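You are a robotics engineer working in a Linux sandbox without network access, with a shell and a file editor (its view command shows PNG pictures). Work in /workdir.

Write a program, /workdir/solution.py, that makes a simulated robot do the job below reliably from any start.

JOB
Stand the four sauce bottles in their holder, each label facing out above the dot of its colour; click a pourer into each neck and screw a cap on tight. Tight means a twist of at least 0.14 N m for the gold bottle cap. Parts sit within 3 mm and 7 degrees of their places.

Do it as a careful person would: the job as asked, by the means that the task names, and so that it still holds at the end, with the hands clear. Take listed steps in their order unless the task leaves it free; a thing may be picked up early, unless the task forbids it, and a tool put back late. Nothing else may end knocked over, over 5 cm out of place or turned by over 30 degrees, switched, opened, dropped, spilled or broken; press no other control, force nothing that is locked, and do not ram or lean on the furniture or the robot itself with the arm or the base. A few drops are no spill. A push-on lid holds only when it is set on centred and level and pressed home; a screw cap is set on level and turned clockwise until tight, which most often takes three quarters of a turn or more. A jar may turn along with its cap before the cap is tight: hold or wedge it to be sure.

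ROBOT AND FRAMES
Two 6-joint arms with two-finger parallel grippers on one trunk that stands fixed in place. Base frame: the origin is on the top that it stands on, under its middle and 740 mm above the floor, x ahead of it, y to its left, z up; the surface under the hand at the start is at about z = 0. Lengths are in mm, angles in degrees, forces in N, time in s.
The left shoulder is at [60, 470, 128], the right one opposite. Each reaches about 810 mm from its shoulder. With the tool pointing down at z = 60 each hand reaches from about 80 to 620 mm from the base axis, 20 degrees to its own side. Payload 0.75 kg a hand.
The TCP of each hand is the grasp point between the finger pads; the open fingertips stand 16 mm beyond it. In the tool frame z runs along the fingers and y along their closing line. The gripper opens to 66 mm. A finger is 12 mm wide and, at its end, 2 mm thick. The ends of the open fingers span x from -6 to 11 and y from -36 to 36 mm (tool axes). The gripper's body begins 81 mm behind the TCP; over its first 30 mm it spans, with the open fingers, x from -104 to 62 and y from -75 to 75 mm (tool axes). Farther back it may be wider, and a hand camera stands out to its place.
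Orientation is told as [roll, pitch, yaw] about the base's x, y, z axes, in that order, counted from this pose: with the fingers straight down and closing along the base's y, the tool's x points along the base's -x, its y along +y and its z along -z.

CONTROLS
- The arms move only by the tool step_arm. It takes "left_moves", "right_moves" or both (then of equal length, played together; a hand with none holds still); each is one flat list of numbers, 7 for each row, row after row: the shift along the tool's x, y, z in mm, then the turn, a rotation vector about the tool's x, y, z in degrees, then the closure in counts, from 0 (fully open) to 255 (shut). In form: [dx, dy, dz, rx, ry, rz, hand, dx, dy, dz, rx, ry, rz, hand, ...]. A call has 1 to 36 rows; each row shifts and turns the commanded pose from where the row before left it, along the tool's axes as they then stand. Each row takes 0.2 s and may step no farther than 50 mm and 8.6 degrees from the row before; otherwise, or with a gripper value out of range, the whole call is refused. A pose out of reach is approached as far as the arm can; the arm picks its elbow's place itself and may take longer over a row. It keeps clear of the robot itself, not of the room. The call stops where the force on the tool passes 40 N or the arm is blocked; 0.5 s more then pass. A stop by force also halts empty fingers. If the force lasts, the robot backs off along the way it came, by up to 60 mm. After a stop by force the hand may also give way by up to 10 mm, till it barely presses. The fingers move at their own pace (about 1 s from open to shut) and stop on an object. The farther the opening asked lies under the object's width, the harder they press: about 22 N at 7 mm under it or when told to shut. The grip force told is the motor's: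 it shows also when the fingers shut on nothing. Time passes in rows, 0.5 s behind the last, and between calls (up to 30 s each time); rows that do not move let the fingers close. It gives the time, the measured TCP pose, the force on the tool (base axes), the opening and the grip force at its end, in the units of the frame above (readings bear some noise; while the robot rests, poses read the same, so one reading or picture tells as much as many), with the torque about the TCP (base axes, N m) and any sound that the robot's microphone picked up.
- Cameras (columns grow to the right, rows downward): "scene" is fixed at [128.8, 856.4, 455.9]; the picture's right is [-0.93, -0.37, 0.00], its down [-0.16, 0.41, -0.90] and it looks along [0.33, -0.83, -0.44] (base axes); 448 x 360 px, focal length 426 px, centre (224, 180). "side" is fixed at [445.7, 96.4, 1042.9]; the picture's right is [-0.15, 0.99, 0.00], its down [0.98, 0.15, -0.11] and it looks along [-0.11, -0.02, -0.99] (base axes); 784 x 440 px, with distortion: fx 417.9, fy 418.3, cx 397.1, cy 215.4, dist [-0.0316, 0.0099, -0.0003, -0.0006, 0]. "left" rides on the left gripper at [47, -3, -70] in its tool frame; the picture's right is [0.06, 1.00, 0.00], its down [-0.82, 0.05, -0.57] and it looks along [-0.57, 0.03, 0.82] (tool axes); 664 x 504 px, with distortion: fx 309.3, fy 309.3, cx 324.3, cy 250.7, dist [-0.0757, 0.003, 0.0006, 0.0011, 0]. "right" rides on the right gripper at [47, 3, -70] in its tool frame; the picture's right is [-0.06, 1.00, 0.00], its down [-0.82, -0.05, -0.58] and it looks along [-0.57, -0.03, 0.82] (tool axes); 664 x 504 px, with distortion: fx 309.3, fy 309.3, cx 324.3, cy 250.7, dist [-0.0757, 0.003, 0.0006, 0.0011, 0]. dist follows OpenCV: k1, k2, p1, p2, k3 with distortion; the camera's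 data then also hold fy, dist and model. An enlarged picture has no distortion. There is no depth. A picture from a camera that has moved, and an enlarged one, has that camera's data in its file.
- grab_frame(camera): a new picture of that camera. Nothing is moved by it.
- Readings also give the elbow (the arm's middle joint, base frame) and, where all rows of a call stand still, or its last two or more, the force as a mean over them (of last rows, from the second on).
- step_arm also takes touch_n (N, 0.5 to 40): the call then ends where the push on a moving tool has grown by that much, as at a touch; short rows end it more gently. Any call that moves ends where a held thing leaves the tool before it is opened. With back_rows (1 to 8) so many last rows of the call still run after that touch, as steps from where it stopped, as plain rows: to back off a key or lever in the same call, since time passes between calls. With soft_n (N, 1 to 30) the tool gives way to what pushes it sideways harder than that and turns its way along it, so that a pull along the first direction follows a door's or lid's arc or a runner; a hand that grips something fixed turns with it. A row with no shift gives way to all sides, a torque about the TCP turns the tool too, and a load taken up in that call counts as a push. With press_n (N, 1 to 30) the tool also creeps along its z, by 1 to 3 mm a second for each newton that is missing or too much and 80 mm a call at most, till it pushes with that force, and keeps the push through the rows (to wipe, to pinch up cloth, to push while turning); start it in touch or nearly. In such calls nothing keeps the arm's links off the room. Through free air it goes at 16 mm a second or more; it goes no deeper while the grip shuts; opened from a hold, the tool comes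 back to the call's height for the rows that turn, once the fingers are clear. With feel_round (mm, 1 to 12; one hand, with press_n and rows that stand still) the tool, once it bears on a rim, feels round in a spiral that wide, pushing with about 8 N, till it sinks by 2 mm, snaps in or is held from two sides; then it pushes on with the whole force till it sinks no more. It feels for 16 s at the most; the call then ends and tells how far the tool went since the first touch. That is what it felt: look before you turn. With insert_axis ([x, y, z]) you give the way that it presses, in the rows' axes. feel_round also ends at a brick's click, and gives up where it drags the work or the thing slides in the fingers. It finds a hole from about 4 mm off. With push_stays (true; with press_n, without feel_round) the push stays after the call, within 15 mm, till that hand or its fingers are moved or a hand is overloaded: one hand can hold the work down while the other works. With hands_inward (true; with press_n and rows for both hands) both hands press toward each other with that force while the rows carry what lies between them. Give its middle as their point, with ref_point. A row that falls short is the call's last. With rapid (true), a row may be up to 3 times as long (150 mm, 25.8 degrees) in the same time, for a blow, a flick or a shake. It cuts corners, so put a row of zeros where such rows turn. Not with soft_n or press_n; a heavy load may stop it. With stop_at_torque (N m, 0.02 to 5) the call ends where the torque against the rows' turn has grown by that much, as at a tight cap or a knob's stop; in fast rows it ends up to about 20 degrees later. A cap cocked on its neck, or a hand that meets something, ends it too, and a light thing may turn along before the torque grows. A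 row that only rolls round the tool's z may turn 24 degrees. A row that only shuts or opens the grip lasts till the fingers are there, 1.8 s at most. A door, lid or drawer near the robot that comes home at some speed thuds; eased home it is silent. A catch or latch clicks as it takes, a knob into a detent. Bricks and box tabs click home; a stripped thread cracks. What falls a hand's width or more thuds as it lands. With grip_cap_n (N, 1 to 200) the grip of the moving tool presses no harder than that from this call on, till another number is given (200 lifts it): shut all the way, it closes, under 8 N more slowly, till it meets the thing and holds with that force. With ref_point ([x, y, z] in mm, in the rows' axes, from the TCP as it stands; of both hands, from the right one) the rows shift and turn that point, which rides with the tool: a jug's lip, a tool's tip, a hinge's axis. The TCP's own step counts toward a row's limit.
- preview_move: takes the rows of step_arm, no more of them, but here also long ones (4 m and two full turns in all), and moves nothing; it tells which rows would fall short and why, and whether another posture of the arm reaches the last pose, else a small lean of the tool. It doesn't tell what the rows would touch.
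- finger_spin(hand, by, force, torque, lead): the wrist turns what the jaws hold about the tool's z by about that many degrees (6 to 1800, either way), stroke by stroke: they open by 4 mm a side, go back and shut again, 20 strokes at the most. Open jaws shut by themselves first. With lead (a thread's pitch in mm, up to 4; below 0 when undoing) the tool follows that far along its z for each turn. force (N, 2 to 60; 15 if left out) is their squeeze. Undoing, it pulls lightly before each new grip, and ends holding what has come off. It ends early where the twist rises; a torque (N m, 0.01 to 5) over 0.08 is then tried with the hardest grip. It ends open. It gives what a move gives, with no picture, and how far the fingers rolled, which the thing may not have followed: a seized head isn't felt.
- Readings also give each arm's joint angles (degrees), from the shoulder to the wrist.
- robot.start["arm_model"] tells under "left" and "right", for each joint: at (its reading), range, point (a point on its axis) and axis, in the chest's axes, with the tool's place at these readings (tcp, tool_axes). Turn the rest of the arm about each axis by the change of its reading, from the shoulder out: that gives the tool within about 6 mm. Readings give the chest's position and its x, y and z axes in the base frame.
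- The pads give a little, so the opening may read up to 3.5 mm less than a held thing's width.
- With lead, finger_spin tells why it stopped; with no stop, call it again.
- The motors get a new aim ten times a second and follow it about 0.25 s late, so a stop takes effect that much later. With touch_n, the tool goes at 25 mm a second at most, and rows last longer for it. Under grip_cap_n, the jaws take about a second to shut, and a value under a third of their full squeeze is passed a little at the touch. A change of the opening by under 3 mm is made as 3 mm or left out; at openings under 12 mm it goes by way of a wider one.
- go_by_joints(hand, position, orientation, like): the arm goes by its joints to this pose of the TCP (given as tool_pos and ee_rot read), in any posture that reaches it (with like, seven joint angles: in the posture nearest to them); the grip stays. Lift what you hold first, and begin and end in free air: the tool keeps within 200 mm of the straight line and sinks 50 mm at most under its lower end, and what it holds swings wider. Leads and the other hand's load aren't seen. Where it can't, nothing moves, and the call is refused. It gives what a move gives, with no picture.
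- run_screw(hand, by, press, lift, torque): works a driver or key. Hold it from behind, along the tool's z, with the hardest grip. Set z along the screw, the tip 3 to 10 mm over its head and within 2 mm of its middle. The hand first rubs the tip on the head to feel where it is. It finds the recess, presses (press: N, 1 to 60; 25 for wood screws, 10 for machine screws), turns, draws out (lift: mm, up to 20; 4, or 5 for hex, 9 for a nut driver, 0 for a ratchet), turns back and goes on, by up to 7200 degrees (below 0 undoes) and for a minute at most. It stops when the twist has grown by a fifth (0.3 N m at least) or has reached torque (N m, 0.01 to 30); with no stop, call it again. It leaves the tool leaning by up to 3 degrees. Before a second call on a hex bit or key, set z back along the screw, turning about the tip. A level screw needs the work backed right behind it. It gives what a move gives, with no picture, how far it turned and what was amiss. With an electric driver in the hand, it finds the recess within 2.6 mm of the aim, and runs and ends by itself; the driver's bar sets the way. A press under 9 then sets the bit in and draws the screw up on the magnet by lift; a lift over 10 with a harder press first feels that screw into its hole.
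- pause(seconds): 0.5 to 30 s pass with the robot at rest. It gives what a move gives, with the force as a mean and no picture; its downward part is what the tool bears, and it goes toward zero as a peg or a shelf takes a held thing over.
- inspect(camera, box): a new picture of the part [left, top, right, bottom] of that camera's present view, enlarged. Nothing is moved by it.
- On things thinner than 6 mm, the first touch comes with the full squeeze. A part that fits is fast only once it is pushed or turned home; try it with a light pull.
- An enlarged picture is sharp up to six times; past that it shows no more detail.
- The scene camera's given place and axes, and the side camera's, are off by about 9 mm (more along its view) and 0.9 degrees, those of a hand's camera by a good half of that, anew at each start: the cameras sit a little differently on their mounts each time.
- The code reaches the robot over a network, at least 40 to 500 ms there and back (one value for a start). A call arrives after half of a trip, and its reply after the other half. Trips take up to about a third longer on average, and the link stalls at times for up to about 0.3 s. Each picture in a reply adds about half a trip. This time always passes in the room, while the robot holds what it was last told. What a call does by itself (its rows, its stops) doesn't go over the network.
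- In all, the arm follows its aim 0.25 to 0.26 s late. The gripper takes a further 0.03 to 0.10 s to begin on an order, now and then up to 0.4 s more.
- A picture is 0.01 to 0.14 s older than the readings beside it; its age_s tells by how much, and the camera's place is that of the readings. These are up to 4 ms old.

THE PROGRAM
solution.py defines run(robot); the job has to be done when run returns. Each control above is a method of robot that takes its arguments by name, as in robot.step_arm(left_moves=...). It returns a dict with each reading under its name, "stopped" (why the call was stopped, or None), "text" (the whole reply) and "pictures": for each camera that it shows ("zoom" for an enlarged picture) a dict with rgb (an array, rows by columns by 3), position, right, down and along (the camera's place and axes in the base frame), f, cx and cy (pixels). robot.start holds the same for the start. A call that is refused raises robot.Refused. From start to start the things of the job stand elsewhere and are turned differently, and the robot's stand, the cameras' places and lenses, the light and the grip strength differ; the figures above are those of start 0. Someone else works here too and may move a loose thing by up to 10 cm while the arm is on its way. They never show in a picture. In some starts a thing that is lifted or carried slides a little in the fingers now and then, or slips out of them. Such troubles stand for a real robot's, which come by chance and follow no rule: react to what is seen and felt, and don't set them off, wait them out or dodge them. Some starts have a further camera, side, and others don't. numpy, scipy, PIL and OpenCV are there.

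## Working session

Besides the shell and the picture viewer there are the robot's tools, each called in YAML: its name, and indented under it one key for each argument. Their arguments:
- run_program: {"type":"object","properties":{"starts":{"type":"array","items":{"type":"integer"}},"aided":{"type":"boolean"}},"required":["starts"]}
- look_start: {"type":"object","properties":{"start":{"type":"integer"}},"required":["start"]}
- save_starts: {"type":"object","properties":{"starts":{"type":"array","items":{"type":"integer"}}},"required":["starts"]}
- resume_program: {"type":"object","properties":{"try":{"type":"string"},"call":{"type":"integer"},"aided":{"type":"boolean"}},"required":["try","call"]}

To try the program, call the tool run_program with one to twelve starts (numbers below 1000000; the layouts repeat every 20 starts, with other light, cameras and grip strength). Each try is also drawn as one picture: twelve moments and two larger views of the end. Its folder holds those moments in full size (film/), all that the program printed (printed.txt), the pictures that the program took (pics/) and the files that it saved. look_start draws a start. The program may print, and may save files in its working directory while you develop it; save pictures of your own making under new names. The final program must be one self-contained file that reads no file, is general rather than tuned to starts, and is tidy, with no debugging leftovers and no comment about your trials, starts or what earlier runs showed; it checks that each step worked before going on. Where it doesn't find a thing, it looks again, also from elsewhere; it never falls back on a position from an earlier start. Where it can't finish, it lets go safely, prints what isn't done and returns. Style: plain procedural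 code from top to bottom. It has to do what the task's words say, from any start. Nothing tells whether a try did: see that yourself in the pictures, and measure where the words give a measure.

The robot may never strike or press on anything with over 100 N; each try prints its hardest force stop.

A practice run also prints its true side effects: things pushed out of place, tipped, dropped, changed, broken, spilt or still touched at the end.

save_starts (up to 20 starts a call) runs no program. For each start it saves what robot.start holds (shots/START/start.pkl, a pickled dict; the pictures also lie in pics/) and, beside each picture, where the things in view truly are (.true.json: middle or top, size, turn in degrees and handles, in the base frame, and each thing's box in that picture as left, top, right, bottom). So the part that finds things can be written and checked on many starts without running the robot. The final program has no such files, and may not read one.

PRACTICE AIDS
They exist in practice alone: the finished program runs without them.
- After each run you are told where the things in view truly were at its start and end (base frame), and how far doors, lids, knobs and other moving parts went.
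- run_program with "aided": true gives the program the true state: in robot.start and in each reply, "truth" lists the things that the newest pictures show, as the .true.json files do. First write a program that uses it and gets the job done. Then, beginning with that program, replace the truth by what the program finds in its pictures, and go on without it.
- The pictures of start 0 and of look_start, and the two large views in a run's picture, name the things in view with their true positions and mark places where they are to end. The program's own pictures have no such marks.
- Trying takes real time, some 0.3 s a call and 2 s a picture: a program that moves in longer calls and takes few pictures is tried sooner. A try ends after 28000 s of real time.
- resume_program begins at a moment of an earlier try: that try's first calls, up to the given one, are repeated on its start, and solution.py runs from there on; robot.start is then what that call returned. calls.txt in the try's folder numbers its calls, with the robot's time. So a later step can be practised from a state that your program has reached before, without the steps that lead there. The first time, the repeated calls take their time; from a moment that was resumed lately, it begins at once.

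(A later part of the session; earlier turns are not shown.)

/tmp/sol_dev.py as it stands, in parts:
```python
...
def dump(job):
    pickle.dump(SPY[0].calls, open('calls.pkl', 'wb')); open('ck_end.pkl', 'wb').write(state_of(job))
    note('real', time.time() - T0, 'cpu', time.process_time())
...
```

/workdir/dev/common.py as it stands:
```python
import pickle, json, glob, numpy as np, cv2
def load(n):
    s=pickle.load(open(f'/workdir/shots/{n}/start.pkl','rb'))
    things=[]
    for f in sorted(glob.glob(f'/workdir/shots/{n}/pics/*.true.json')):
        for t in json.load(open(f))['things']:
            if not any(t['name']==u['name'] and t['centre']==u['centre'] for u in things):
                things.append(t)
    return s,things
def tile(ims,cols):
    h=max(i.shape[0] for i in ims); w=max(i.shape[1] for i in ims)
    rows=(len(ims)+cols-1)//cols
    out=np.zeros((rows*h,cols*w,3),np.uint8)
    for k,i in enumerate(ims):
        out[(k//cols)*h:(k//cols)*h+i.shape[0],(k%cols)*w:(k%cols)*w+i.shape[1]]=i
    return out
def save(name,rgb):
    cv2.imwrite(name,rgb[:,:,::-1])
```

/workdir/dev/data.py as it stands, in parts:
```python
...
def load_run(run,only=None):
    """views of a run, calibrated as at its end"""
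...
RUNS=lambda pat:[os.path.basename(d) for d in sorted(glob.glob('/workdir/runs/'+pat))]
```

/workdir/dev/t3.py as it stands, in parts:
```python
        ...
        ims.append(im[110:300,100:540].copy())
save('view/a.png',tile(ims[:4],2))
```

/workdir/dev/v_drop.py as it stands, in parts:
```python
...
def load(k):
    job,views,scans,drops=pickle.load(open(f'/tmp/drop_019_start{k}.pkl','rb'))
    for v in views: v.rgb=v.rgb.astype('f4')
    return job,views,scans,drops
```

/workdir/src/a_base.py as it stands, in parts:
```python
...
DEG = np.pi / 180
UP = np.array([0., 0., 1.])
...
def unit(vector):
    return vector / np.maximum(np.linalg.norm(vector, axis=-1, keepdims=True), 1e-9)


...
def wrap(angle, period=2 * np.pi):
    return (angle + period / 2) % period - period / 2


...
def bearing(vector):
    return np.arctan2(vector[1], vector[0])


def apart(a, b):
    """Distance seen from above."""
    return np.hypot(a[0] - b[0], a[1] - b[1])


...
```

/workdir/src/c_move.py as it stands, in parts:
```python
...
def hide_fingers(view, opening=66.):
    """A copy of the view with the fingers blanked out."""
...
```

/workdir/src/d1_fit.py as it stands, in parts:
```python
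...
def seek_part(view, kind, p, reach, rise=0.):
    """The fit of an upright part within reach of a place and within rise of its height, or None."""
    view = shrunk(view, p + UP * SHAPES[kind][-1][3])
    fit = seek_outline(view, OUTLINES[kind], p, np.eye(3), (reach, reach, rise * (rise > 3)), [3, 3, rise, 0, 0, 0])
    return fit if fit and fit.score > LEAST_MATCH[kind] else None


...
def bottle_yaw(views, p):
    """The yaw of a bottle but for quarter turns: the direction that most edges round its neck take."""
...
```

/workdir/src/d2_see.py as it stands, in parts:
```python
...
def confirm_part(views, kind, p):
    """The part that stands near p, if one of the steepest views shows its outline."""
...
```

run_program:
  starts: [200,201,202,203,204,205,206,207,208,209,210,211]

```text
start 200: the program ran to its end; ended at 1170 s after 545 calls; force stops 0; side effects: none; picture: runs/032_start200/film.png
truly, at the start (base frame, mm): oak bottle holder middle [279.0, 167.0, 16.0], turned 5.0 degrees; chocolate sauce bottle middle [382.0, 40.0, 52.0], turned -35.0 degrees; raspberry sauce bottle middle [415.0, 331.0, 52.0], turned 150.0 degrees; lemon sauce bottle middle [423.0, -207.0, 52.0], turned -32.0 degrees; blueberry sauce bottle middle [668.0, 256.0, 52.0], turned -114.0 degrees; white pourer middle [203.0, 404.0, 12.0], turned -167.0 degrees; white pourer middle [549.0, 384.0, 12.0], turned 173.0 degrees; white pourer middle [486.0, 223.0, 12.0], turned 14.0 degrees; white pourer middle [332.0, 301.0, 12.0], turned -139.0 degrees; gold bottle cap middle [474.0, 54.0, 16.0], turned 38.0 degrees; gold bottle cap middle [381.0, -50.0, 16.0], turned 118.0 degrees; gold bottle cap middle [279.0, -246.0, 16.0], turned -43.0 degrees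; gold bottle cap middle [311.0, -62.0, 16.0], turned -65.0 degrees; bottling leaflet middle [650.0, -5.0, 133.0], turned -93.0 degrees
truly, at the end (base frame, mm): oak bottle holder middle [279.0, 167.0, 16.0], turned 5.0 degrees; chocolate sauce bottle middle [169.0, 157.0, 62.0], turned 2.0 degrees; raspberry sauce bottle middle [242.0, 164.0, 62.0], turned 2.0 degrees; lemon sauce bottle middle [316.0, 170.0, 62.0], turned 4.0 degrees; blueberry sauce bottle middle [390.0, 177.0, 62.0], turned 3.0 degrees; white pourer middle [242.0, 164.0, 117.0], turned -40.0 degrees; white pourer middle [316.0, 170.0, 117.0], turned -59.0 degrees; white pourer middle [390.0, 177.0, 117.0], turned 70.0 degrees; white pourer middle [169.0, 157.0, 117.0], turned -24.0 degrees; gold bottle cap middle [169.0, 157.0, 116.0], turned 166.0 degrees; gold bottle cap middle [316.0, 170.0, 116.0], turned -59.0 degrees; gold bottle cap middle [390.0, 177.0, 116.0], turned 177.0 degrees; gold bottle cap middle [242.0, 164.0, 116.0], turned 106.0 degrees
Done: four bottles stand in the holder, with pourers clicked in and caps tight.

start 201: the program ran to its end; ended at 1380 s after 579 calls; force stops 0; side effects: none; picture: runs/032_start201/film.png
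truly, at the start (base frame, mm): oak bottle holder middle [424.0, 87.0, 16.0], turned 119.0 degrees; chocolate sauce bottle middle [202.0, 48.0, 52.0], turned -87.0 degrees; raspberry sauce bottle middle [300.0, 453.0, 52.0], turned 93.0 degrees; lemon sauce bottle middle [390.0, -310.0, 52.0], turned 21.0 degrees; blueberry sauce bottle middle [419.0, 349.0, 52.0], turned 111.0 degrees; white pourer middle [285.0, 70.0, 12.0], turned -4.0 degrees; white pourer middle [199.0, 103.0, 12.0], turned -73.0 degrees; white pourer middle [176.0, 161.0, 12.0], turned -136.0 degrees; white pourer middle [271.0, 391.0, 12.0], turned -173.0 degrees; gold bottle cap middle [191.0, -130.0, 16.0], turned -29.0 degrees; gold bottle cap middle [337.0, -133.0, 16.0], turned 164.0 degrees; gold bottle cap middle [430.0, -167.0, 16.0], turned 126.0 degrees; gold bottle cap middle [186.0, -234.0, 16.0], turned -17.0 degrees; bottling leaflet middle [645.0, 122.0, 133.0], turned -90.0 degrees
truly, at the end (base frame, mm): oak bottle holder middle [409.0, 81.0, 16.0], turned 111.0 degrees; chocolate sauce bottle middle [448.0, -23.0, 62.0], turned 108.0 degrees; raspberry sauce bottle middle [422.0, 46.0, 62.0], turned 110.0 degrees; lemon sauce bottle middle [396.0, 116.0, 62.0], turned 111.0 degrees; blueberry sauce bottle middle [371.0, 185.0, 62.0], turned 109.0 degrees; white pourer middle [448.0, -23.0, 117.0], turned 43.0 degrees; white pourer middle [371.0, 185.0, 117.0], turned 134.0 degrees; white pourer middle [396.0, 116.0, 117.0], turned 66.0 degrees; white pourer middle [422.0, 46.0, 117.0], turned -19.0 degrees; gold bottle cap middle [422.0, 46.0, 116.0], turned 177.0 degrees; gold bottle cap middle [396.0, 116.0, 116.0], turned -158.0 degrees; gold bottle cap middle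 [371.0, 185.0, 116.0], turned 144.0 degrees; gold bottle cap middle [448.0, -23.0, 116.0], turned 99.0 degrees
Done: four bottles stand in the holder, with pourers clicked in and caps tight.

start 202: the program ran to its end; ended at 1322 s after 616 calls; force stops 0; side effects: none; picture: runs/032_start202/film.png
truly, at the start (base frame, mm): oak bottle holder middle [171.0, 112.0, 16.0], turned -1.0 degrees; chocolate sauce bottle middle [187.0, -353.0, 52.0], turned -65.0 degrees; raspberry sauce bottle middle [510.0, 341.0, 52.0], turned -9.0 degrees; lemon sauce bottle middle [547.0, -321.0, 52.0], turned 50.0 degrees; blueberry sauce bottle middle [463.0, 201.0, 52.0], turned 132.0 degrees; white pourer middle [457.0, 4.0, 12.0], turned -152.0 degrees; white pourer middle [220.0, 237.0, 12.0], turned -147.0 degrees; white pourer middle [322.0, -93.0, 12.0], turned -121.0 degrees; white pourer middle [383.0, 307.0, 12.0], turned 101.0 degrees; gold bottle cap middle [289.0, -4.0, 16.0], turned 139.0 degrees; gold bottle cap middle [301.0, -266.0, 16.0], turned 0.0 degrees; gold bottle cap middle [373.0, -32.0, 16.0], turned 26.0 degrees; gold bottle cap middle [164.0, -44.0, 16.0], turned -152.0 degrees; bottling leaflet middle [608.0, -38.0, 133.0], turned -91.0 degrees
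truly, at the end (base frame, mm): oak bottle holder middle [181.0, 118.0, 16.0], turned -10.0 degrees; chocolate sauce bottle middle [73.0, 137.0, 62.0], turned -10.0 degrees; raspberry sauce bottle middle [145.0, 125.0, 62.0], turned -11.0 degrees; lemon sauce bottle middle [219.0, 111.0, 62.0], turned -10.0 degrees; blueberry sauce bottle middle [291.0, 99.0, 62.0], turned -11.0 degrees; white pourer middle [219.0, 111.0, 117.0], turned -40.0 degrees; white pourer middle [145.0, 125.0, 117.0], turned -17.0 degrees; white pourer middle [291.0, 99.0, 117.0], turned -122.0 degrees; white pourer middle [73.0, 137.0, 117.0], turned -105.0 degrees; gold bottle cap middle [73.0, 137.0, 116.0], turned -143.0 degrees; gold bottle cap middle [291.0, 99.0, 116.0], turned 177.0 degrees; gold bottle cap middle [219.0, 111.0, 116.0], turned 56.0 degrees; gold bottle cap middle [145.0, 125.0, 116.0], turned 5.0 degrees
Done: four bottles stand in the holder, with pourers clicked in and caps tight.

start 203: the program ran to its end; ended at 1203 s after 564 calls; force stops 0; side effects: none; picture: runs/032_start203/film.png
truly, at the start (base frame, mm): oak bottle holder middle [266.0, -60.0, 16.0], turned 91.0 degrees; chocolate sauce bottle middle [409.0, -2.0, 52.0], turned -138.0 degrees; raspberry sauce bottle middle [379.0, 154.0, 52.0], turned 72.0 degrees; lemon sauce bottle middle [411.0, -266.0, 52.0], turned -98.0 degrees; blueberry sauce bottle middle [439.0, 297.0, 52.0], turned 12.0 degrees; white pourer middle [287.0, 300.0, 12.0], turned -70.0 degrees; white pourer middle [157.0, 85.0, 12.0], turned -51.0 degrees; white pourer middle [542.0, 238.0, 12.0], turned 168.0 degrees; white pourer middle [397.0, 68.0, 12.0], turned -7.0 degrees; gold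 bottle cap middle [475.0, -351.0, 16.0], turned 147.0 degrees; gold bottle cap middle [313.0, -276.0, 16.0], turned -110.0 degrees; gold bottle cap middle [391.0, -110.0, 16.0], turned -74.0 degrees; gold bottle cap middle [386.0, -366.0, 16.0], turned -39.0 degrees; bottling leaflet middle [603.0, -21.0, 133.0], turned -90.0 degrees
truly, at the end (base frame, mm): oak bottle holder middle [266.0, -60.0, 16.0], turned 91.0 degrees; chocolate sauce bottle middle [267.0, -171.0, 62.0], turned 89.0 degrees; raspberry sauce bottle middle [266.0, -97.0, 62.0], turned 88.0 degrees; lemon sauce bottle middle [265.0, -23.0, 62.0], turned 89.0 degrees; blueberry sauce bottle middle [264.0, 51.0, 62.0], turned 88.0 degrees; white pourer middle [264.0, 51.0, 117.0], turned 55.0 degrees; white pourer middle [267.0, -171.0, 117.0], turned 142.0 degrees; white pourer middle [265.0, -23.0, 117.0], turned -47.0 degrees; white pourer middle [266.0, -97.0, 117.0], turned 164.0 degrees; gold bottle cap middle [265.0, -23.0, 116.0], turned -10.0 degrees; gold bottle cap middle [266.0, -97.0, 116.0], turned 27.0 degrees; gold bottle cap middle [264.0, 51.0, 116.0], turned -24.0 degrees; gold bottle cap middle [267.0, -171.0, 116.0], turned 155.0 degrees
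Done: four bottles stand in the holder, with pourers clicked in and caps tight.

start 204: the program ran to its end; ended at 1190 s after 536 calls; force stops 0; side effects: none; picture: runs/032_start204/film.png
truly, at the start (base frame, mm): oak bottle holder middle [261.0, 9.0, 16.0], turned 128.0 degrees; chocolate sauce bottle middle [432.0, -107.0, 52.0], turned -103.0 degrees; raspberry sauce bottle middle [344.0, 215.0, 52.0], turned -67.0 degrees; lemon sauce bottle middle [280.0, -362.0, 52.0], turned -157.0 degrees; blueberry sauce bottle middle [101.0, 203.0, 52.0], turned -154.0 degrees; white pourer middle [432.0, 69.0, 12.0], turned -162.0 degrees; white pourer middle [435.0, 283.0, 12.0], turned -8.0 degrees; white pourer middle [241.0, 236.0, 12.0], turned 75.0 degrees; white pourer middle [403.0, 350.0, 12.0], turned 171.0 degrees; gold bottle cap middle [206.0, -192.0, 16.0], turned 16.0 degrees; gold bottle cap middle [300.0, -209.0, 16.0], turned -3.0 degrees; gold bottle cap middle [389.0, -230.0, 16.0], turned 104.0 degrees; gold bottle cap middle [91.0, -320.0, 16.0], turned -74.0 degrees
truly, at the end (base frame, mm): oak bottle holder middle [262.0, 9.0, 16.0], turned 128.0 degrees; chocolate sauce bottle middle [330.0, -78.0, 62.0], turned 126.0 degrees; raspberry sauce bottle middle [284.0, -20.0, 62.0], turned 125.0 degrees; lemon sauce bottle middle [239.0, 38.0, 62.0], turned 126.0 degrees; blueberry sauce bottle middle [194.0, 97.0, 62.0], turned 127.0 degrees; white pourer middle [330.0, -78.0, 117.0], turned -50.0 degrees; white pourer middle [284.0, -20.0, 117.0], turned -115.0 degrees; white pourer middle [239.0, 38.0, 117.0], turned -130.0 degrees; white pourer middle [194.0, 97.0, 117.0], turned -83.0 degrees;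 gold bottle cap middle [330.0, -78.0, 116.0], turned 170.0 degrees; gold bottle cap middle [284.0, -20.0, 116.0], turned 175.0 degrees; gold bottle cap middle [239.0, 38.0, 116.0], turned 152.0 degrees; gold bottle cap middle [194.0, 97.0, 116.0], turned -88.0 degrees
Done: four bottles stand in the holder, with pourers clicked in and caps tight.

start 205: the program ran to its end; ended at 1168 s after 516 calls; force stops 0; side effects: none; picture: runs/032_start205/film.png
truly, at the start (base frame, mm): oak bottle holder middle [334.0, 142.0, 16.0], turned -91.0 degrees; chocolate sauce bottle middle [342.0, -154.0, 52.0], turned 172.0 degrees; raspberry sauce bottle middle [110.0, 264.0, 52.0], turned 37.0 degrees; lemon sauce bottle middle [417.0, 41.0, 52.0], turned -27.0 degrees; blueberry sauce bottle middle [426.0, 427.0, 52.0], turned -140.0 degrees; white pourer middle [418.0, 167.0, 12.0], turned -126.0 degrees; white pourer middle [243.0, 188.0, 12.0], turned 129.0 degrees; white pourer middle [143.0, 178.0, 12.0], turned -36.0 degrees; white pourer middle [261.0, 320.0, 12.0], turned -156.0 degrees; gold bottle cap middle [365.0, -318.0, 16.0], turned 179.0 degrees; gold bottle cap middle [476.0, -173.0, 16.0], turned -14.0 degrees; gold bottle cap middle [264.0, -176.0, 16.0], turned -48.0 degrees; gold bottle cap middle [233.0, -19.0, 16.0], turned -124.0 degrees; bottling leaflet middle [615.0, 118.0, 133.0], turned -91.0 degrees
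truly, at the end (base frame, mm): oak bottle holder middle [334.0, 142.0, 16.0], turned -91.0 degrees; chocolate sauce bottle middle [336.0, 253.0, 62.0], turned -93.0 degrees; raspberry sauce bottle middle [335.0, 179.0, 62.0], turned -93.0 degrees; lemon sauce bottle middle [334.0, 105.0, 62.0], turned -93.0 degrees; blueberry sauce bottle middle [333.0, 31.0, 62.0], turned -94.0 degrees; white pourer middle [333.0, 31.0, 117.0], turned -62.0 degrees; white pourer middle [334.0, 105.0, 117.0], turned 28.0 degrees; white pourer middle [335.0, 179.0, 117.0], turned 122.0 degrees; white pourer middle [336.0, 253.0, 117.0], turned -47.0 degrees; gold bottle cap middle [333.0, 31.0, 116.0], turned 68.0 degrees; gold bottle cap middle [334.0, 105.0, 116.0], turned -155.0 degrees; gold bottle cap middle [335.0, 179.0, 116.0], turned -176.0 degrees; gold bottle cap middle [336.0, 253.0, 116.0], turned 10.0 degrees
Done: four bottles stand in the holder, with pourers clicked in and caps tight.

start 206: the program ran to its end; ended at 1448 s after 613 calls; force stops 0; side effects: none; picture: runs/032_start206/film.png
truly, at the start (base frame, mm): oak bottle holder middle [245.0, -190.0, 16.0], turned 3.0 degrees; chocolate sauce bottle middle [467.0, -282.0, 52.0], turned -11.0 degrees; raspberry sauce bottle middle [306.0, 96.0, 52.0], turned 28.0 degrees; lemon sauce bottle middle [259.0, -308.0, 52.0], turned -24.0 degrees; blueberry sauce bottle middle [391.0, 245.0, 52.0], turned -150.0 degrees; white pourer middle [139.0, 205.0, 12.0], turned -20.0 degrees; white pourer middle [303.0, 406.0, 12.0], turned -76.0 degrees; white pourer middle [175.0, 139.0, 12.0], turned 3.0 degrees; white pourer middle [537.0, 345.0, 12.0], turned -80.0 degrees;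 gold bottle cap middle [233.0, 48.0, 16.0], turned -17.0 degrees; gold bottle cap middle [341.0, -70.0, 16.0], turned 93.0 degrees; gold bottle cap middle [202.0, -50.0, 16.0], turned 94.0 degrees; gold bottle cap middle [410.0, -17.0, 16.0], turned -41.0 degrees; bottling leaflet middle [584.0, 14.0, 133.0], turned -96.0 degrees
truly, at the end (base frame, mm): oak bottle holder middle [169.0, -184.0, 16.0], turned 11.0 degrees; chocolate sauce bottle middle [61.0, -205.0, 62.0], turned 11.0 degrees; raspberry sauce bottle middle [133.0, -191.0, 62.0], turned 11.0 degrees; lemon sauce bottle middle [206.0, -177.0, 62.0], turned 10.0 degrees; blueberry sauce bottle middle [278.0, -163.0, 62.0], turned 9.0 degrees; white pourer middle [133.0, -191.0, 117.0], turned 86.0 degrees; white pourer middle [61.0, -205.0, 117.0], turned 147.0 degrees; white pourer middle [278.0, -163.0, 117.0], turned -12.0 degrees; gold bottle cap middle [206.0, -177.0, 116.0], turned 97.0 degrees; gold bottle cap middle [278.0, -163.0, 116.0], turned 67.0 degrees; gold bottle cap middle [61.0, -205.0, 116.0], turned -139.0 degrees; gold bottle cap middle [133.0, -191.0, 116.0], turned 94.0 degrees
Done: four bottles stand in the holder, with pourers clicked in and caps tight.

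start 207: the program ran to its end; ended at 813 s after 374 calls; force stops 0; side effects: none; picture: runs/032_start207/film.png
truly, at the start (base frame, mm): oak bottle holder middle [285.0, -143.0, 16.0], turned -179.0 degrees; chocolate sauce bottle middle [449.0, -455.0, 52.0], turned 137.0 degrees; raspberry sauce bottle middle [367.0, 231.0, 52.0], turned -78.0 degrees; lemon sauce bottle middle [458.0, -342.0, 52.0], turned 41.0 degrees; blueberry sauce bottle middle [204.0, 242.0, 52.0], turned -91.0 degrees; white pourer middle [366.0, 86.0, 12.0], turned -5.0 degrees; white pourer middle [312.0, 155.0, 12.0], turned 170.0 degrees; white pourer middle [462.0, 291.0, 12.0], turned -99.0 degrees; white pourer middle [435.0, -12.0, 12.0], turned 18.0 degrees; gold bottle cap middle [156.0, -296.0, 16.0], turned 106.0 degrees; gold bottle cap middle [282.0, 41.0, 16.0], turned -107.0 degrees; gold bottle cap middle [381.0, -243.0, 16.0], turned 129.0 degrees; gold bottle cap middle [318.0, -315.0, 16.0], turned -90.0 degrees; bottling leaflet middle [649.0, -50.0, 133.0], turned -90.0 degrees
truly, at the end (base frame, mm): oak bottle holder middle [284.0, -144.0, 16.0], turned -180.0 degrees; chocolate sauce bottle middle [395.0, -144.0, 62.0], turned 178.0 degrees; raspberry sauce bottle middle [367.0, 231.0, 52.0], turned -78.0 degrees; lemon sauce bottle middle [247.0, -144.0, 62.0], turned 178.0 degrees; blueberry sauce bottle middle [212.0, 242.0, 52.0], turned -93.0 degrees; white pourer middle [247.0, -144.0, 117.0], turned 157.0 degrees; white pourer middle [312.0, 155.0, 12.0], turned 170.0 degrees; white pourer middle [462.0, 291.0, 12.0], turned -99.0 degrees; gold bottle cap middle [395.0, -144.0, 116.0], turned -113.0 degrees;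 gold bottle cap middle [282.0, 41.0, 16.0], turned -107.0 degrees; gold bottle cap middle [381.0, -243.0, 16.0], turned 129.0 degrees; gold bottle cap middle [247.0, -144.0, 116.0], turned 98.0 degrees
Not done: the bottle at the red dot, the pourer at the red dot, the cap at the red dot, the bottle at the blue dot, the pourer at the blue dot, the cap at the blue dot - troubles: the left arm was stopped: stopped in row 7 (left hand): the held thing left the tool; the commanded pose is now the measured one; a bottle has been turned; a bottle has been turned; a bottle has been turned; a bottle has been turned; a bottle has been turned; a bottle has been turned; a bottle has been turned

start 208: the program ran to its end; ended at 1140 s after 484 calls; force stops 0; side effects: none; picture: runs/032_start208/film.png
truly, at the start (base frame, mm): oak bottle holder middle [375.0, -82.0, 16.0], turned 90.0 degrees; chocolate sauce bottle middle [413.0, -309.0, 52.0], turned -3.0 degrees; raspberry sauce bottle middle [148.0, 73.0, 52.0], turned 56.0 degrees; lemon sauce bottle middle [185.0, -105.0, 52.0], turned 173.0 degrees; blueberry sauce bottle middle [350.0, 128.0, 52.0], turned 47.0 degrees; white pourer middle [127.0, 247.0, 12.0], turned -169.0 degrees; white pourer middle [488.0, 246.0, 12.0], turned 84.0 degrees; white pourer middle [458.0, -81.0, 12.0], turned -165.0 degrees; white pourer middle [203.0, 212.0, 12.0], turned 52.0 degrees; gold bottle cap middle [266.0, -74.0, 16.0], turned 15.0 degrees; gold bottle cap middle [214.0, -224.0, 16.0], turned 16.0 degrees; gold bottle cap middle [486.0, -452.0, 16.0], turned -80.0 degrees; gold bottle cap middle [268.0, -266.0, 16.0], turned 3.0 degrees; bottling leaflet middle [604.0, -120.0, 133.0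], turned -92.0 degrees
truly, at the end (base frame, mm): oak bottle holder middle [375.0, -82.0, 16.0], turned 90.0 degrees; chocolate sauce bottle middle [375.0, -193.0, 62.0], turned 88.0 degrees; raspberry sauce bottle middle [375.0, -119.0, 62.0], turned 88.0 degrees; lemon sauce bottle middle [375.0, -45.0, 62.0], turned 90.0 degrees; blueberry sauce bottle middle [375.0, 29.0, 62.0], turned 87.0 degrees; white pourer middle [375.0, -119.0, 117.0], turned -106.0 degrees; white pourer middle [375.0, -45.0, 117.0], turned 170.0 degrees; white pourer middle [375.0, -193.0, 117.0], turned -113.0 degrees; white pourer middle [375.0, 29.0, 117.0], turned -156.0 degrees; gold bottle cap middle [375.0, 29.0, 116.0], turned -94.0 degrees; gold bottle cap middle [375.0, -119.0, 116.0], turned 163.0 degrees; gold bottle cap middle [375.0, -45.0, 116.0], turned 136.0 degrees; gold bottle cap middle [375.0, -193.0, 116.0], turned -140.0 degrees
Done: four bottles stand in the holder, with pourers clicked in and caps tight.

start 209: the program ran to its end; ended at 1213 s after 567 calls; force stops 0; side effects: none; picture: runs/032_start209/film.png
truly, at the start (base frame, mm): oak bottle holder middle [363.0, 92.0, 16.0], turned -178.0 degrees; chocolate sauce bottle middle [464.0, -81.0, 52.0], turned -111.0 degrees; raspberry sauce bottle middle [307.0, 229.0, 52.0], turned -2.0 degrees; lemon sauce bottle middle [327.0, -41.0, 52.0], turned -138.0 degrees; blueberry sauce bottle middle [578.0, 361.0, 52.0], turned 180.0 degrees; white pourer middle [439.0, 320.0, 12.0], turned 42.0 degrees; white pourer middle [247.0, 365.0, 12.0], turned 27.0 degrees; white pourer middle [459.0, 188.0, 12.0], turned -54.0 degrees; white pourer middle [473.0, 384.0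, 12.0], turned -5.0 degrees; gold bottle cap middle [448.0, -278.0, 16.0], turned -41.0 degrees; gold bottle cap middle [497.0, -150.0, 16.0], turned 88.0 degrees; gold bottle cap middle [321.0, -271.0, 16.0], turned -73.0 degrees; gold bottle cap middle [355.0, -122.0, 16.0], turned 46.0 degrees; bottling leaflet middle [652.0, 69.0, 133.0], turned -91.0 degrees
truly, at the end (base frame, mm): oak bottle holder middle [347.0, 108.0, 16.0], turned -169.0 degrees; chocolate sauce bottle middle [456.0, 129.0, 62.0], turned -171.0 degrees; raspberry sauce bottle middle [384.0, 115.0, 62.0], turned -172.0 degrees; lemon sauce bottle middle [311.0, 101.0, 62.0], turned -171.0 degrees; blueberry sauce bottle middle [239.0, 87.0, 62.0], turned -171.0 degrees; white pourer middle [384.0, 115.0, 117.0], turned 170.0 degrees; white pourer middle [456.0, 129.0, 117.0], turned 155.0 degrees; white pourer middle [239.0, 87.0, 117.0], turned 147.0 degrees; white pourer middle [311.0, 101.0, 117.0], turned 116.0 degrees; gold bottle cap middle [239.0, 87.0, 116.0], turned -140.0 degrees; gold bottle cap middle [384.0, 115.0, 116.0], turned -39.0 degrees; gold bottle cap middle [311.0, 101.0, 116.0], turned 116.0 degrees; gold bottle cap middle [456.0, 129.0, 116.0], turned -44.0 degrees
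Done: four bottles stand in the holder, with pourers clicked in and caps tight.

start 210: the program ran to its end; ended at 1212 s after 558 calls; force stops 0; side effects: none; picture: runs/032_start210/film.png
truly, at the start (base frame, mm): oak bottle holder middle [251.0, 210.0, 16.0], turned 166.0 degrees; chocolate sauce bottle middle [407.0, -104.0, 52.0], turned 89.0 degrees; raspberry sauce bottle middle [509.0, 151.0, 52.0], turned 31.0 degrees; lemon sauce bottle middle [161.0, 80.0, 52.0], turned 2.0 degrees; blueberry sauce bottle middle [269.0, 434.0, 52.0], turned -41.0 degrees; white pourer middle [486.0, 303.0, 12.0], turned -139.0 degrees; white pourer middle [286.0, -90.0, 12.0], turned 166.0 degrees; white pourer middle [474.0, 356.0, 12.0], turned -5.0 degrees; white pourer middle [336.0, 416.0, 12.0], turned -91.0 degrees; gold bottle cap middle [523.0, -3.0, 16.0], turned -49.0 degrees; gold bottle cap middle [350.0, -331.0, 16.0], turned 103.0 degrees; gold bottle cap middle [485.0, 69.0, 16.0], turned 38.0 degrees; gold bottle cap middle [314.0, -256.0, 16.0], turned -110.0 degrees; bottling leaflet middle [666.0, 7.0, 133.0], turned -90.0 degrees
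truly, at the end (base frame, mm): oak bottle holder middle [251.0, 210.0, 16.0], turned 166.0 degrees; chocolate sauce bottle middle [359.0, 183.0, 62.0], turned 164.0 degrees; raspberry sauce bottle middle [287.0, 201.0, 62.0], turned 164.0 degrees; lemon sauce bottle middle [215.0, 219.0, 62.0], turned 165.0 degrees; blueberry sauce bottle middle [143.0, 236.0, 62.0], turned 163.0 degrees; white pourer middle [215.0, 219.0, 117.0], turned -76.0 degrees; white pourer middle [143.0, 236.0, 117.0], turned -17.0 degrees; white pourer middle [287.0, 201.0, 117.0], turned 151.0 degrees; white pourer middle [359.0, 183.0, 117.0], turned 39.0 degrees; gold bottle cap middle [287.0, 201.0, 116.0], turned 172.0 degrees; gold bottle cap middle [143.0, 236.0, 116.0], turned -48.0 degrees; gold bottle cap middle [359.0, 183.0, 116.0], turned -176.0 degrees; gold bottle cap middle [215.0, 219.0, 116.0], turned 131.0 degrees
Done: four bottles stand in the holder, with pourers clicked in and caps tight.

start 211: the program ran to its end; ended at 1323 s after 538 calls; force stops 0; side effects: none; picture: runs/032_start211/film.png
truly, at the start (base frame, mm): oak bottle holder middle [294.0, -69.0, 16.0], turned 170.0 degrees; chocolate sauce bottle middle [335.0, -446.0, 52.0], turned 150.0 degrees; raspberry sauce bottle middle [388.0, 160.0, 52.0], turned 156.0 degrees; lemon sauce bottle middle [440.0, -225.0, 52.0], turned -129.0 degrees; blueberry sauce bottle middle [402.0, 247.0, 52.0], turned 32.0 degrees; white pourer middle [450.0, 183.0, 12.0], turned -87.0 degrees; white pourer middle [612.0, 249.0, 12.0], turned 4.0 degrees; white pourer middle [162.0, 340.0, 12.0], turned 73.0 degrees; white pourer middle [284.0, 159.0, 12.0], turned 148.0 degrees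; gold bottle cap middle [144.0, -248.0, 16.0], turned -26.0 degrees; gold bottle cap middle [267.0, -299.0, 16.0], turned 154.0 degrees; gold bottle cap middle [326.0, -168.0, 16.0], turned 171.0 degrees; gold bottle cap middle [248.0, -235.0, 16.0], turned 23.0 degrees; bottling leaflet middle [594.0, -49.0, 133.0], turned -86.0 degrees
truly, at the end (base frame, mm): oak bottle holder middle [292.0, -72.0, 16.0], turned 171.0 degrees; chocolate sauce bottle middle [401.0, -90.0, 62.0], turned 169.0 degrees; raspberry sauce bottle middle [328.0, -78.0, 62.0], turned 169.0 degrees; lemon sauce bottle middle [255.0, -67.0, 62.0], turned 168.0 degrees; blueberry sauce bottle middle [182.0, -55.0, 62.0], turned 169.0 degrees; white pourer middle [328.0, -78.0, 117.0], turned 159.0 degrees; white pourer middle [182.0, -55.0, 117.0], turned 103.0 degrees; white pourer middle [255.0, -66.0, 117.0], turned -32.0 degrees; white pourer middle [401.0, -90.0, 117.0], turned 25.0 degrees; gold bottle cap middle [401.0, -90.0, 116.0], turned 103.0 degrees; gold bottle cap middle [328.0, -78.0, 116.0], turned -70.0 degrees; gold bottle cap middle [182.0, -55.0, 116.0], turned 103.0 degrees; gold bottle cap middle [255.0, -66.0, 116.0], turned -159.0 degrees
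Done: four bottles stand in the holder, with pourers clicked in and caps tight.
```

```bash
cd /workdir && cp solution.py dev/plain_032.py && ls runs/032_start207/ && ls runs/032_start207/pics | wc -l && sed -n 1,3p runs/032_start207/calls.txt | cut -c1-200; awk '{print}' runs/032_start207/calls.txt | sed -n 100,215p | cut -c1-110
```

```text
calls.txt
film
film.png
pics
printed.txt
solution.py
230
1 1.2 s go_by_joints
2 1.9 s go_by_joints
3 3.5 s step_arm
100 206.9 s grab_frame
101 209.0 s step_arm
102 209.1 s grab_frame
103 211.2 s step_arm
104 213.4 s step_arm
105 214.2 s go_by_joints
106 214.2 s grab_frame
107 220.2 s step_arm
108 223.6 s step_arm
109 223.7 s inspect
110 227.1 s step_arm
111 227.2 s grab_frame
112 229.4 s step_arm
113 229.4 s grab_frame
114 232.2 s step_arm
115 233.5 s step_arm
116 235.9 s step_arm
117 237.9 s step_arm
118 238.7 s go_by_joints
119 242.1 s step_arm
120 242.2 s grab_frame
121 244.7 s step_arm
122 244.8 s grab_frame
123 246.9 s step_arm
124 247.0 s grab_frame
125 248.9 s step_arm
126 248.9 s grab_frame
127 251.3 s step_arm
128 251.3 s grab_frame
129 253.0 s step_arm
130 253.1 s grab_frame
131 254.8 s step_arm
132 257.1 s step_arm
133 257.2 s grab_frame
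134 259.7 s step_arm
135 259.7 s grab_frame
136 261.9 s step_arm
137 261.9 s grab_frame
138 263.8 s step_arm
139 263.9 s grab_frame
140 266.2 s step_arm
141 266.3 s grab_frame
142 267.9 s step_arm
143 268.0 s grab_frame
144 285.1 s step_arm
145 287.4 s step_arm
146 287.4 s inspect
147 290.0 s step_arm
148 290.0 s inspect
149 292.7 s step_arm
150 292.7 s inspect
151 301.7 s step_arm
152 301.8 s inspect
153 306.8 s step_arm
154 310.2 s step_arm
155 310.3 s inspect
156 316.1 s step_arm
157 319.3 s step_arm
158 319.4 s grab_frame
159 322.5 s step_arm
160 322.5 s inspect
161 327.6 s step_arm
162 331.1 s step_arm
163 331.1 s inspect
164 336.8 s step_arm
165 340.1 s step_arm
166 340.2 s grab_frame
167 343.4 s step_arm
168 343.5 s inspect
169 348.5 s step_arm
170 352.0 s step_arm
171 352.1 s inspect
172 358.1 s step_arm
173 361.4 s step_arm
174 361.4 s grab_frame
175 364.7 s step_arm
176 364.7 s inspect
177 369.6 s step_arm
178 373.1 s step_arm
179 373.2 s inspect
180 378.6 s step_arm
181 381.9 s step_arm
182 381.9 s grab_frame
183 384.9 s step_arm
184 384.9 s inspect
185 389.7 s step_arm
186 393.1 s step_arm
187 393.2 s inspect
188 398.6 s step_arm
189 401.9 s step_arm
190 401.9 s grab_frame
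191 405.0 s step_arm
192 405.1 s inspect
193 409.9 s step_arm
194 413.4 s step_arm
195 413.4 s inspect
196 419.6 s step_arm
197 423.1 s step_arm
198 423.1 s grab_frame
199 426.2 s step_arm
200 426.3 s inspect
201 431.1 s step_arm
202 434.5 s step_arm
203 434.6 s inspect
204 439.8 s step_arm
205 443.0 s step_arm
206 443.1 s grab_frame
207 452.5 s step_arm
208 456.6 s step_arm
209 456.6 s grab_frame
210 459.0 s step_arm
211 459.1 s grab_frame
212 461.0 s step_arm
213 462.3 s step_arm
214 463.7 s step_arm
215 467.1 s step_arm
```

View /workdir/runs/032_start207/film.png

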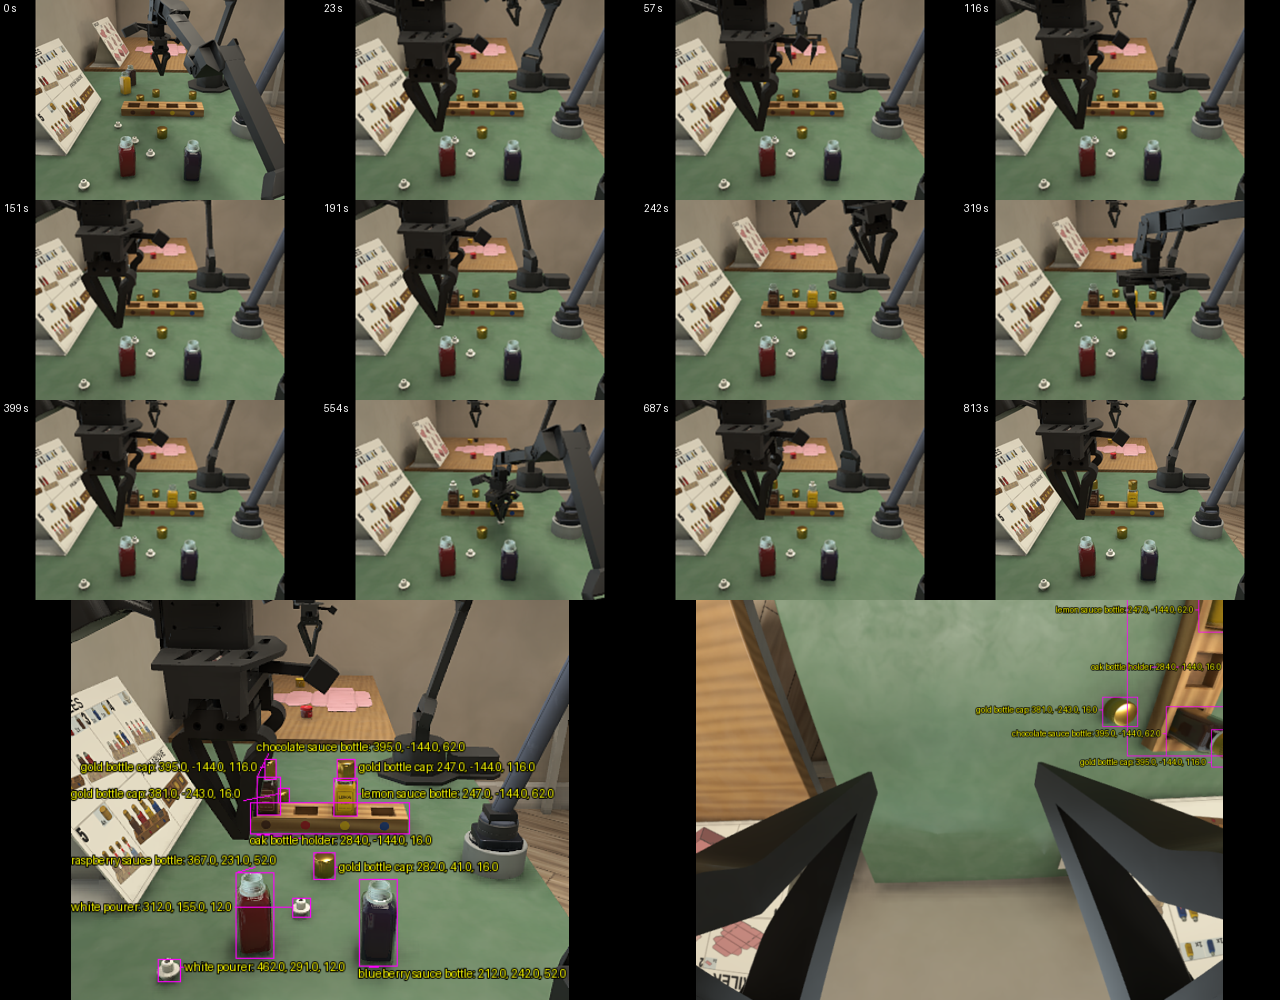

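```bash
cd /workdir && ls runs/032_start207/pics | sed -n 95,135p | tr '\n' ' '; cat dev/data.py
```

```text
146_left.json 146_left.png 148_left.json 148_left.png 150_left.json 150_left.png 152_left.json 152_left.png 154_left.json 154_left.png 156_left.json 156_left.png 160_right.json 160_right.png 162_right.json 162_right.png 164_right.json 164_right.png 166_right.json 166_right.png 168_right.json 168_right.png 170_right.json 170_right.png 174_zoom.json 174_zoom.png 176_zoom.json 176_zoom.png 178_zoom.json 178_zoom.png 181_zoom.json 181_zoom.png 184_zoom.json 184_zoom.png 188_left.json 188_left.png 190_zoom.json 190_zoom.png 193_zoom.json 193_zoom.png 197_left.json import sys,glob,json,pickle,os,re
sys.path.insert(0,'/workdir/dev')
for f in sorted(glob.glob('/workdir/src/*.py')): exec(compile(open(f).read(),f,'exec'))
from common import tile,save
np.set_printoptions(precision=2,suppress=True,linewidth=220)
def note(*a): pass
KINDS = {'holder': 'holder', 'sauce bottle': 'bottle', 'pourer': 'pourer', 'cap': 'cap', 'leaflet': 'leaflet'}
def true_things(truth, shift=0):
    out = []
    for t in truth or []:
        kind = [v for k, v in KINDS.items() if t['name'].endswith(k)]
        if not kind: continue
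        th = make_thing(kind[0], np.r_[t['centre'][:2], t['foot_top_z'][0]] + shift, t['yaw'] * DEG); th.name = t['name']; th.tilt = t['tilt']; th.raw=t
        if th.kind == 'leaflet': th.yaw += np.pi / 2; th.p -= heading(th.yaw) * 96
        out.append(th)
    return out
def read_picture(f):
    j=json.load(open(f[:-4]+'.json')); j['rgb']=cv2.imread(f)[:,:,::-1].copy()
    for k in ('position','right','down','along'): j[k]=np.array(j[k],float)
    return j
def load_run(run,only=None):
    """views of a run, calibrated as at its end"""
    d=f'/workdir/runs/{run}/'; job=pickle.load(open(d+'ck_end.pkl','rb')); C=pickle.load(open(d+'calls.pkl','rb'))
    fs=[f for f in sorted(glob.glob(d+'pics/*.png'),key=lambda f:int(os.path.basename(f).split('_')[0])) if not os.path.basename(f).startswith('000')]
    P=[c for c in C if c[1] in ('grab_frame','inspect')]; fs=fs[len(fs)-len(P):]
    arms={a.name:a for a in job.arms}; views=[]; k=0
    for c in C:
        if 'left_tool_pos' in c[3]:
            for a in job.arms: take_readings(a,c[3])
        if c[1] in ('grab_frame','inspect'):
            f=fs[k]; k+=1
            if c[2]['camera'] not in arms or (only is not None and c[0] not in only): continue
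            v=make_view(arms[c[2]['camera']],read_picture(f)); v.n=c[0]; v.file=f; v.zoom=c[1]=='inspect'; v.width=v.arm.width; v.kw=c[2]
            v.truth=true_things(c[3].get('truth'),getattr(job,'shift',0)); views.append(v)
    return job,views
def crop(view,centre,half,size=400,overlay=(),gain=110):
    """picture round a 3D point, half in mm, with polylines"""
    c=project(view,centre); s=size/2/(half*view.f[0]/np.linalg.norm(centre-view.p))
    M=np.array([[s,0,size/2-s*c[0]],[0,s,size/2-s*c[1]]]); raw=cv2.imread(view.file)[:,:,::-1] if hasattr(view,'file') else np.clip(view.rgb*gain,0,255).astype('u1')
    im=cv2.warpAffine(np.ascontiguousarray(raw),M,(size,size),flags=cv2.INTER_CUBIC)
    for pts,col in overlay:
        px=project(view,pts) if pts.shape[-1]==3 else pts
        for u in px*s+M[:,2]:
            if np.isfinite(u).all() and abs(u).max()<5000: cv2.circle(im,(int(u[0]*16),int(u[1]*16)),20,col,-1,cv2.LINE_AA,4)
    return im
def ring(p,r,h,n=40,R=np.eye(3)):
    a=np.arange(n)*2*np.pi/n; return p+np.column_stack([r*np.cos(a),r*np.sin(a),h+0*a])@R.T

def cached(run):
    f=f'/tmp/cache_{run}.pkl'
    return load_run(run)
RUNS=lambda pat:[os.path.basename(d) for d in sorted(glob.glob('/workdir/runs/'+pat))]
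```

```bash
cd /workdir && python3 - <<'E'
import cv2,numpy as np,json
d='runs/032_start207/pics/'
ims=[]
for n in ('174_zoom','176_zoom','178_zoom','181_zoom','184_zoom','188_left','190_zoom','193_zoom'):
    im=cv2.imread(d+n+'.png'); j=json.load(open(d+n+'.json'))
    print(n,im.shape,np.round(j['position']),np.round(j['along'],2))
    im=cv2.resize(im,(440,334)); cv2.putText(im,n,(5,20),0,.6,(0,255,255),2); ims.append(im)
cv2.imwrite('view/a.png',np.vstack([np.hstack(ims[:4]),np.hstack(ims[4:])]))
E
```

```text
174_zoom (504, 664, 3) [349. 326. 265.] [-0.09 -0.3  -0.95]
176_zoom (504, 664, 3) [115. 379. 261.] [ 0.67 -0.41 -0.63]
178_zoom (504, 664, 3) [150. 162. 298.] [ 0.58  0.25 -0.77]
181_zoom (504, 664, 3) [376. 399. 271.] [-0.4  -0.4  -0.82]
184_zoom (504, 664, 3) [ 213. -192.  266.] [ 0.03  0.56 -0.83]
188_left (504, 664, 3) [210. 280. 249.] [ 0.1  -0.55 -0.83]
190_zoom (504, 664, 3) [378. 401. 268.] [-0.41 -0.4  -0.82]
193_zoom (504, 664, 3) [ 213. -193.  266.] [ 0.03  0.55 -0.83]
```

View /workdir/view/a.png

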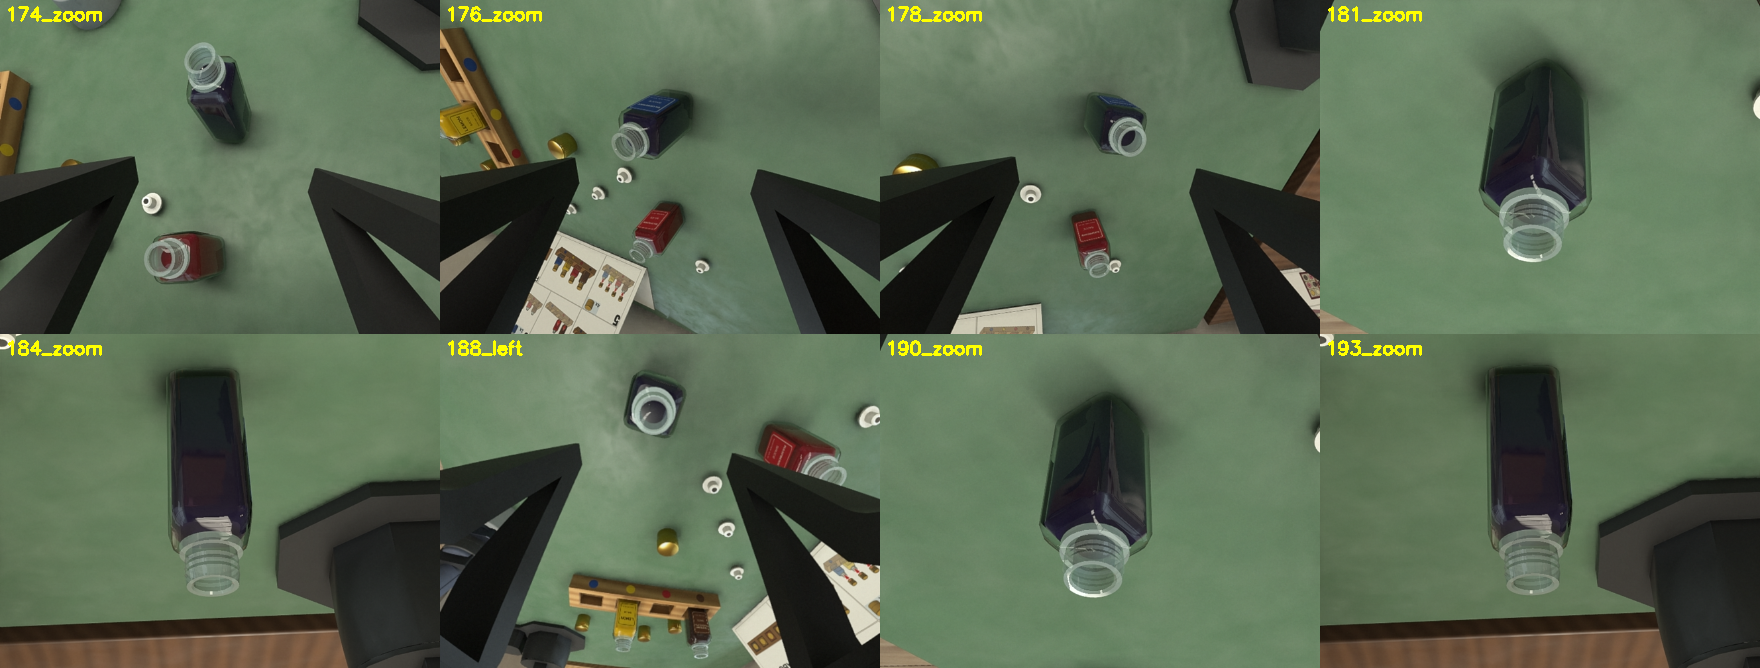

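```bash
cd /workdir && cat > /tmp/yaw1.py <<'E'
exec(open('/workdir/dev/data.py').read())
out=[]
for run in RUNS('031_*')+RUNS('025_*')+RUNS('024_*'):
    try:
        C=pickle.load(open(f'/workdir/runs/{run}/calls.pkl','rb'))
        ns=[c[0] for c in C if c[1]=='inspect']
        job,views=load_run(run,only=ns)
    except Exception as e: print(run,e); continue
    for v in views:
        ray=v.R@np.r_[(np.array([332,252])-v.centre)/v.f,1]; ray=unit(ray)
        for t in v.truth:
            if t.kind=='bottle' and t.tilt<3:
                d=t.p+UP*55-v.p
                if np.linalg.norm(d-ray*(d@ray))<30:
                    fit=seek_part(v,'bottle',t.p,14)
                    if fit:
                        e=wrap(bottle_yaw([v],fit.p)-t.yaw,np.pi/2)/DEG
                        out.append((run,v.n,apart(v.p,t.p)/(v.p[2]-t.p[2]-72),e,wrap(bearing(v.p-t.p)-t.yaw,np.pi/2)/DEG,t.name[:4],t.p[2]))
pickle.dump(out,open('/tmp/yaw1.pkl','wb'))
s=np.array([o[2] for o in out]); e=np.array([o[3] for o in out])
for a,b in ((0,.6),(.6,1),(1,1.4),(1.4,2),(2,5)):
    k=(s>=a)&(s<b)
    if k.any(): print(a,b,k.sum(),np.percentile(abs(e[k]),[50,90,100]).round(1),(abs(e[k])>6).sum())
print([ (o[0][4:],o[1],round(o[2],1),round(o[3]),round(o[4]),o[5]) for o in out if abs(o[3])>6])
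E
time python3 /tmp/yaw1.py; grep -h "TROUBLE a bottle has been turned" -B3 runs/031_start174/say.txt | cut -c1-200
```

```text
0.6 1 122 [0.5 2.  7. ] 1
1 1.4 192 [ 1.   3.  26.5] 8
1.4 2 36 [ 1.   2.2 38.5] 2
2 5 48 [ 1.5  9.7 15.5] 6
[('start157', 64, np.float64(1.2), -7, -40, 'lemo'), ('start157', 140, np.float64(2.7), 14, 2, 'lemo'), ('start166', 77, np.float64(1.7), -19, -45, 'blue'), ('start169', 69, np.float64(1.1), 7, -42, 'lemo'), ('start173', 355, np.float64(0.9), -7, -10, 'rasp'), ('start174', 72, np.float64(1.1), 27, 42, 'rasp'), ('start174', 76, np.float64(1.1), 7, 39, 'choc'), ('start174', 84, np.float64(1.1), 25, 42, 'rasp'), ('start122', 106, np.float64(1.2), 11, -40, 'choc'), ('start136', 99, np.float64(1.1), -11, 2, 'rasp'), ('start137', 145, np.float64(2.6), 15, 3, 'lemo'), ('start142', 64, np.float64(1.2), 7, 39, 'rasp'), ('start157', 142, np.float64(2.6), 15, 3, 'lemo'), ('start97', 147, np.float64(2.6), 14, 3, 'lemo'), ('start117', 143, np.float64(2.6), 16, 3, 'lemo'), ('start59', 57, np.float64(2.3), -8, -20, 'lemo'), ('start60', 53, np.float64(1.7), 38, -40, 'choc')]
74 label [479.29 413.01   0.  ] [ 0.49 -0.22  0.    0.  ] [-0.16  0.65] err [-0.8 -2.4  0. ] tilt 0 dyaw 0
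79 label [295.71  36.16   0.  ] [ 0.6 -0.6 -0.6 -0.6] [ 0.56 -0.14] err [0.7 2.7 0. ] tilt 0 dyaw 1
79 PICK bottle left [146.93 318.6   -0.  ] lean 0 cost 3
82 TROUBLE a bottle has been turned 0.98 [81 0.91]
real	0m36.338s
user	0m35.079s
sys	0m0.968s
```

```bash
cd /workdir && cat > /tmp/yaw2.py <<'E'
exec(open('/workdir/dev/data.py').read())
out=[];top=[]
for run in RUNS('031_*')+RUNS('025_*')+RUNS('024_*')+RUNS('021_*'):
    try:
        C=pickle.load(open(f'/workdir/runs/{run}/calls.pkl','rb'))
        ns=[c[0] for c in C if c[1]=='grab_frame'][:12]
        loc=[int(l.split()[0]) for l in open(f'/workdir/runs/{run}/say.txt') if 'locate bottle' in l]
        job,views=load_run(run,only=ns+loc)
    except Exception as e: print(run,e); continue
    vs=[hide_fingers(v) for v in views[:12]]
    T={t.name:t for v in vs for t in v.truth if t.kind=='bottle'}
    for t in T.values():
        part=confirm_part(vs,'bottle',t.p)
        if part: out.append((run,wrap(part.yaw-t.yaw,np.pi/2)/DEG,t.name[:4],t.p.round()))
    for v in views[12:]:
        t=min((t for t in v.truth if t.kind=='bottle'),key=lambda t:apart(t.p,v.p),default=None)
        if t and abs(t.p[2])<2 and t.tilt<2 and apart(t.p,v.p)<170:
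            fit=seek_part(hide_fingers(v,v.width),'bottle',t.p,10)
            if fit: top.append((run,wrap(bottle_yaw([hide_fingers(v,v.width)],fit.p)-t.yaw,np.pi/2)/DEG,v.n))
for o in (out,top):
    e=np.array([x[1] for x in o]); print(len(e),np.percentile(abs(e),[50,90,99,100]).round(1),[x for x in o if abs(x[1])>5])
E
time python3 /tmp/yaw2.py
```

```text
192 [ 1.   2.5  6.8 12. ] [('031_start169', np.float64(6.000000000000008), 'blue', array([580., 360.,   0.])), ('031_start171', np.float64(-6.49999999999999), 'rasp', array([391., 155.,   0.])), ('025_start137', np.float64(-10.000000000000002), 'blue', array([528., 419.,   0.])), ('024_start117', np.float64(-12.000000000000004), 'blue', array([527., 418.,   0.]))]
579 [0.5 1.5 2.6 3.5] []
real	1m38.454s
user	1m33.691s
sys	0m3.391s
```

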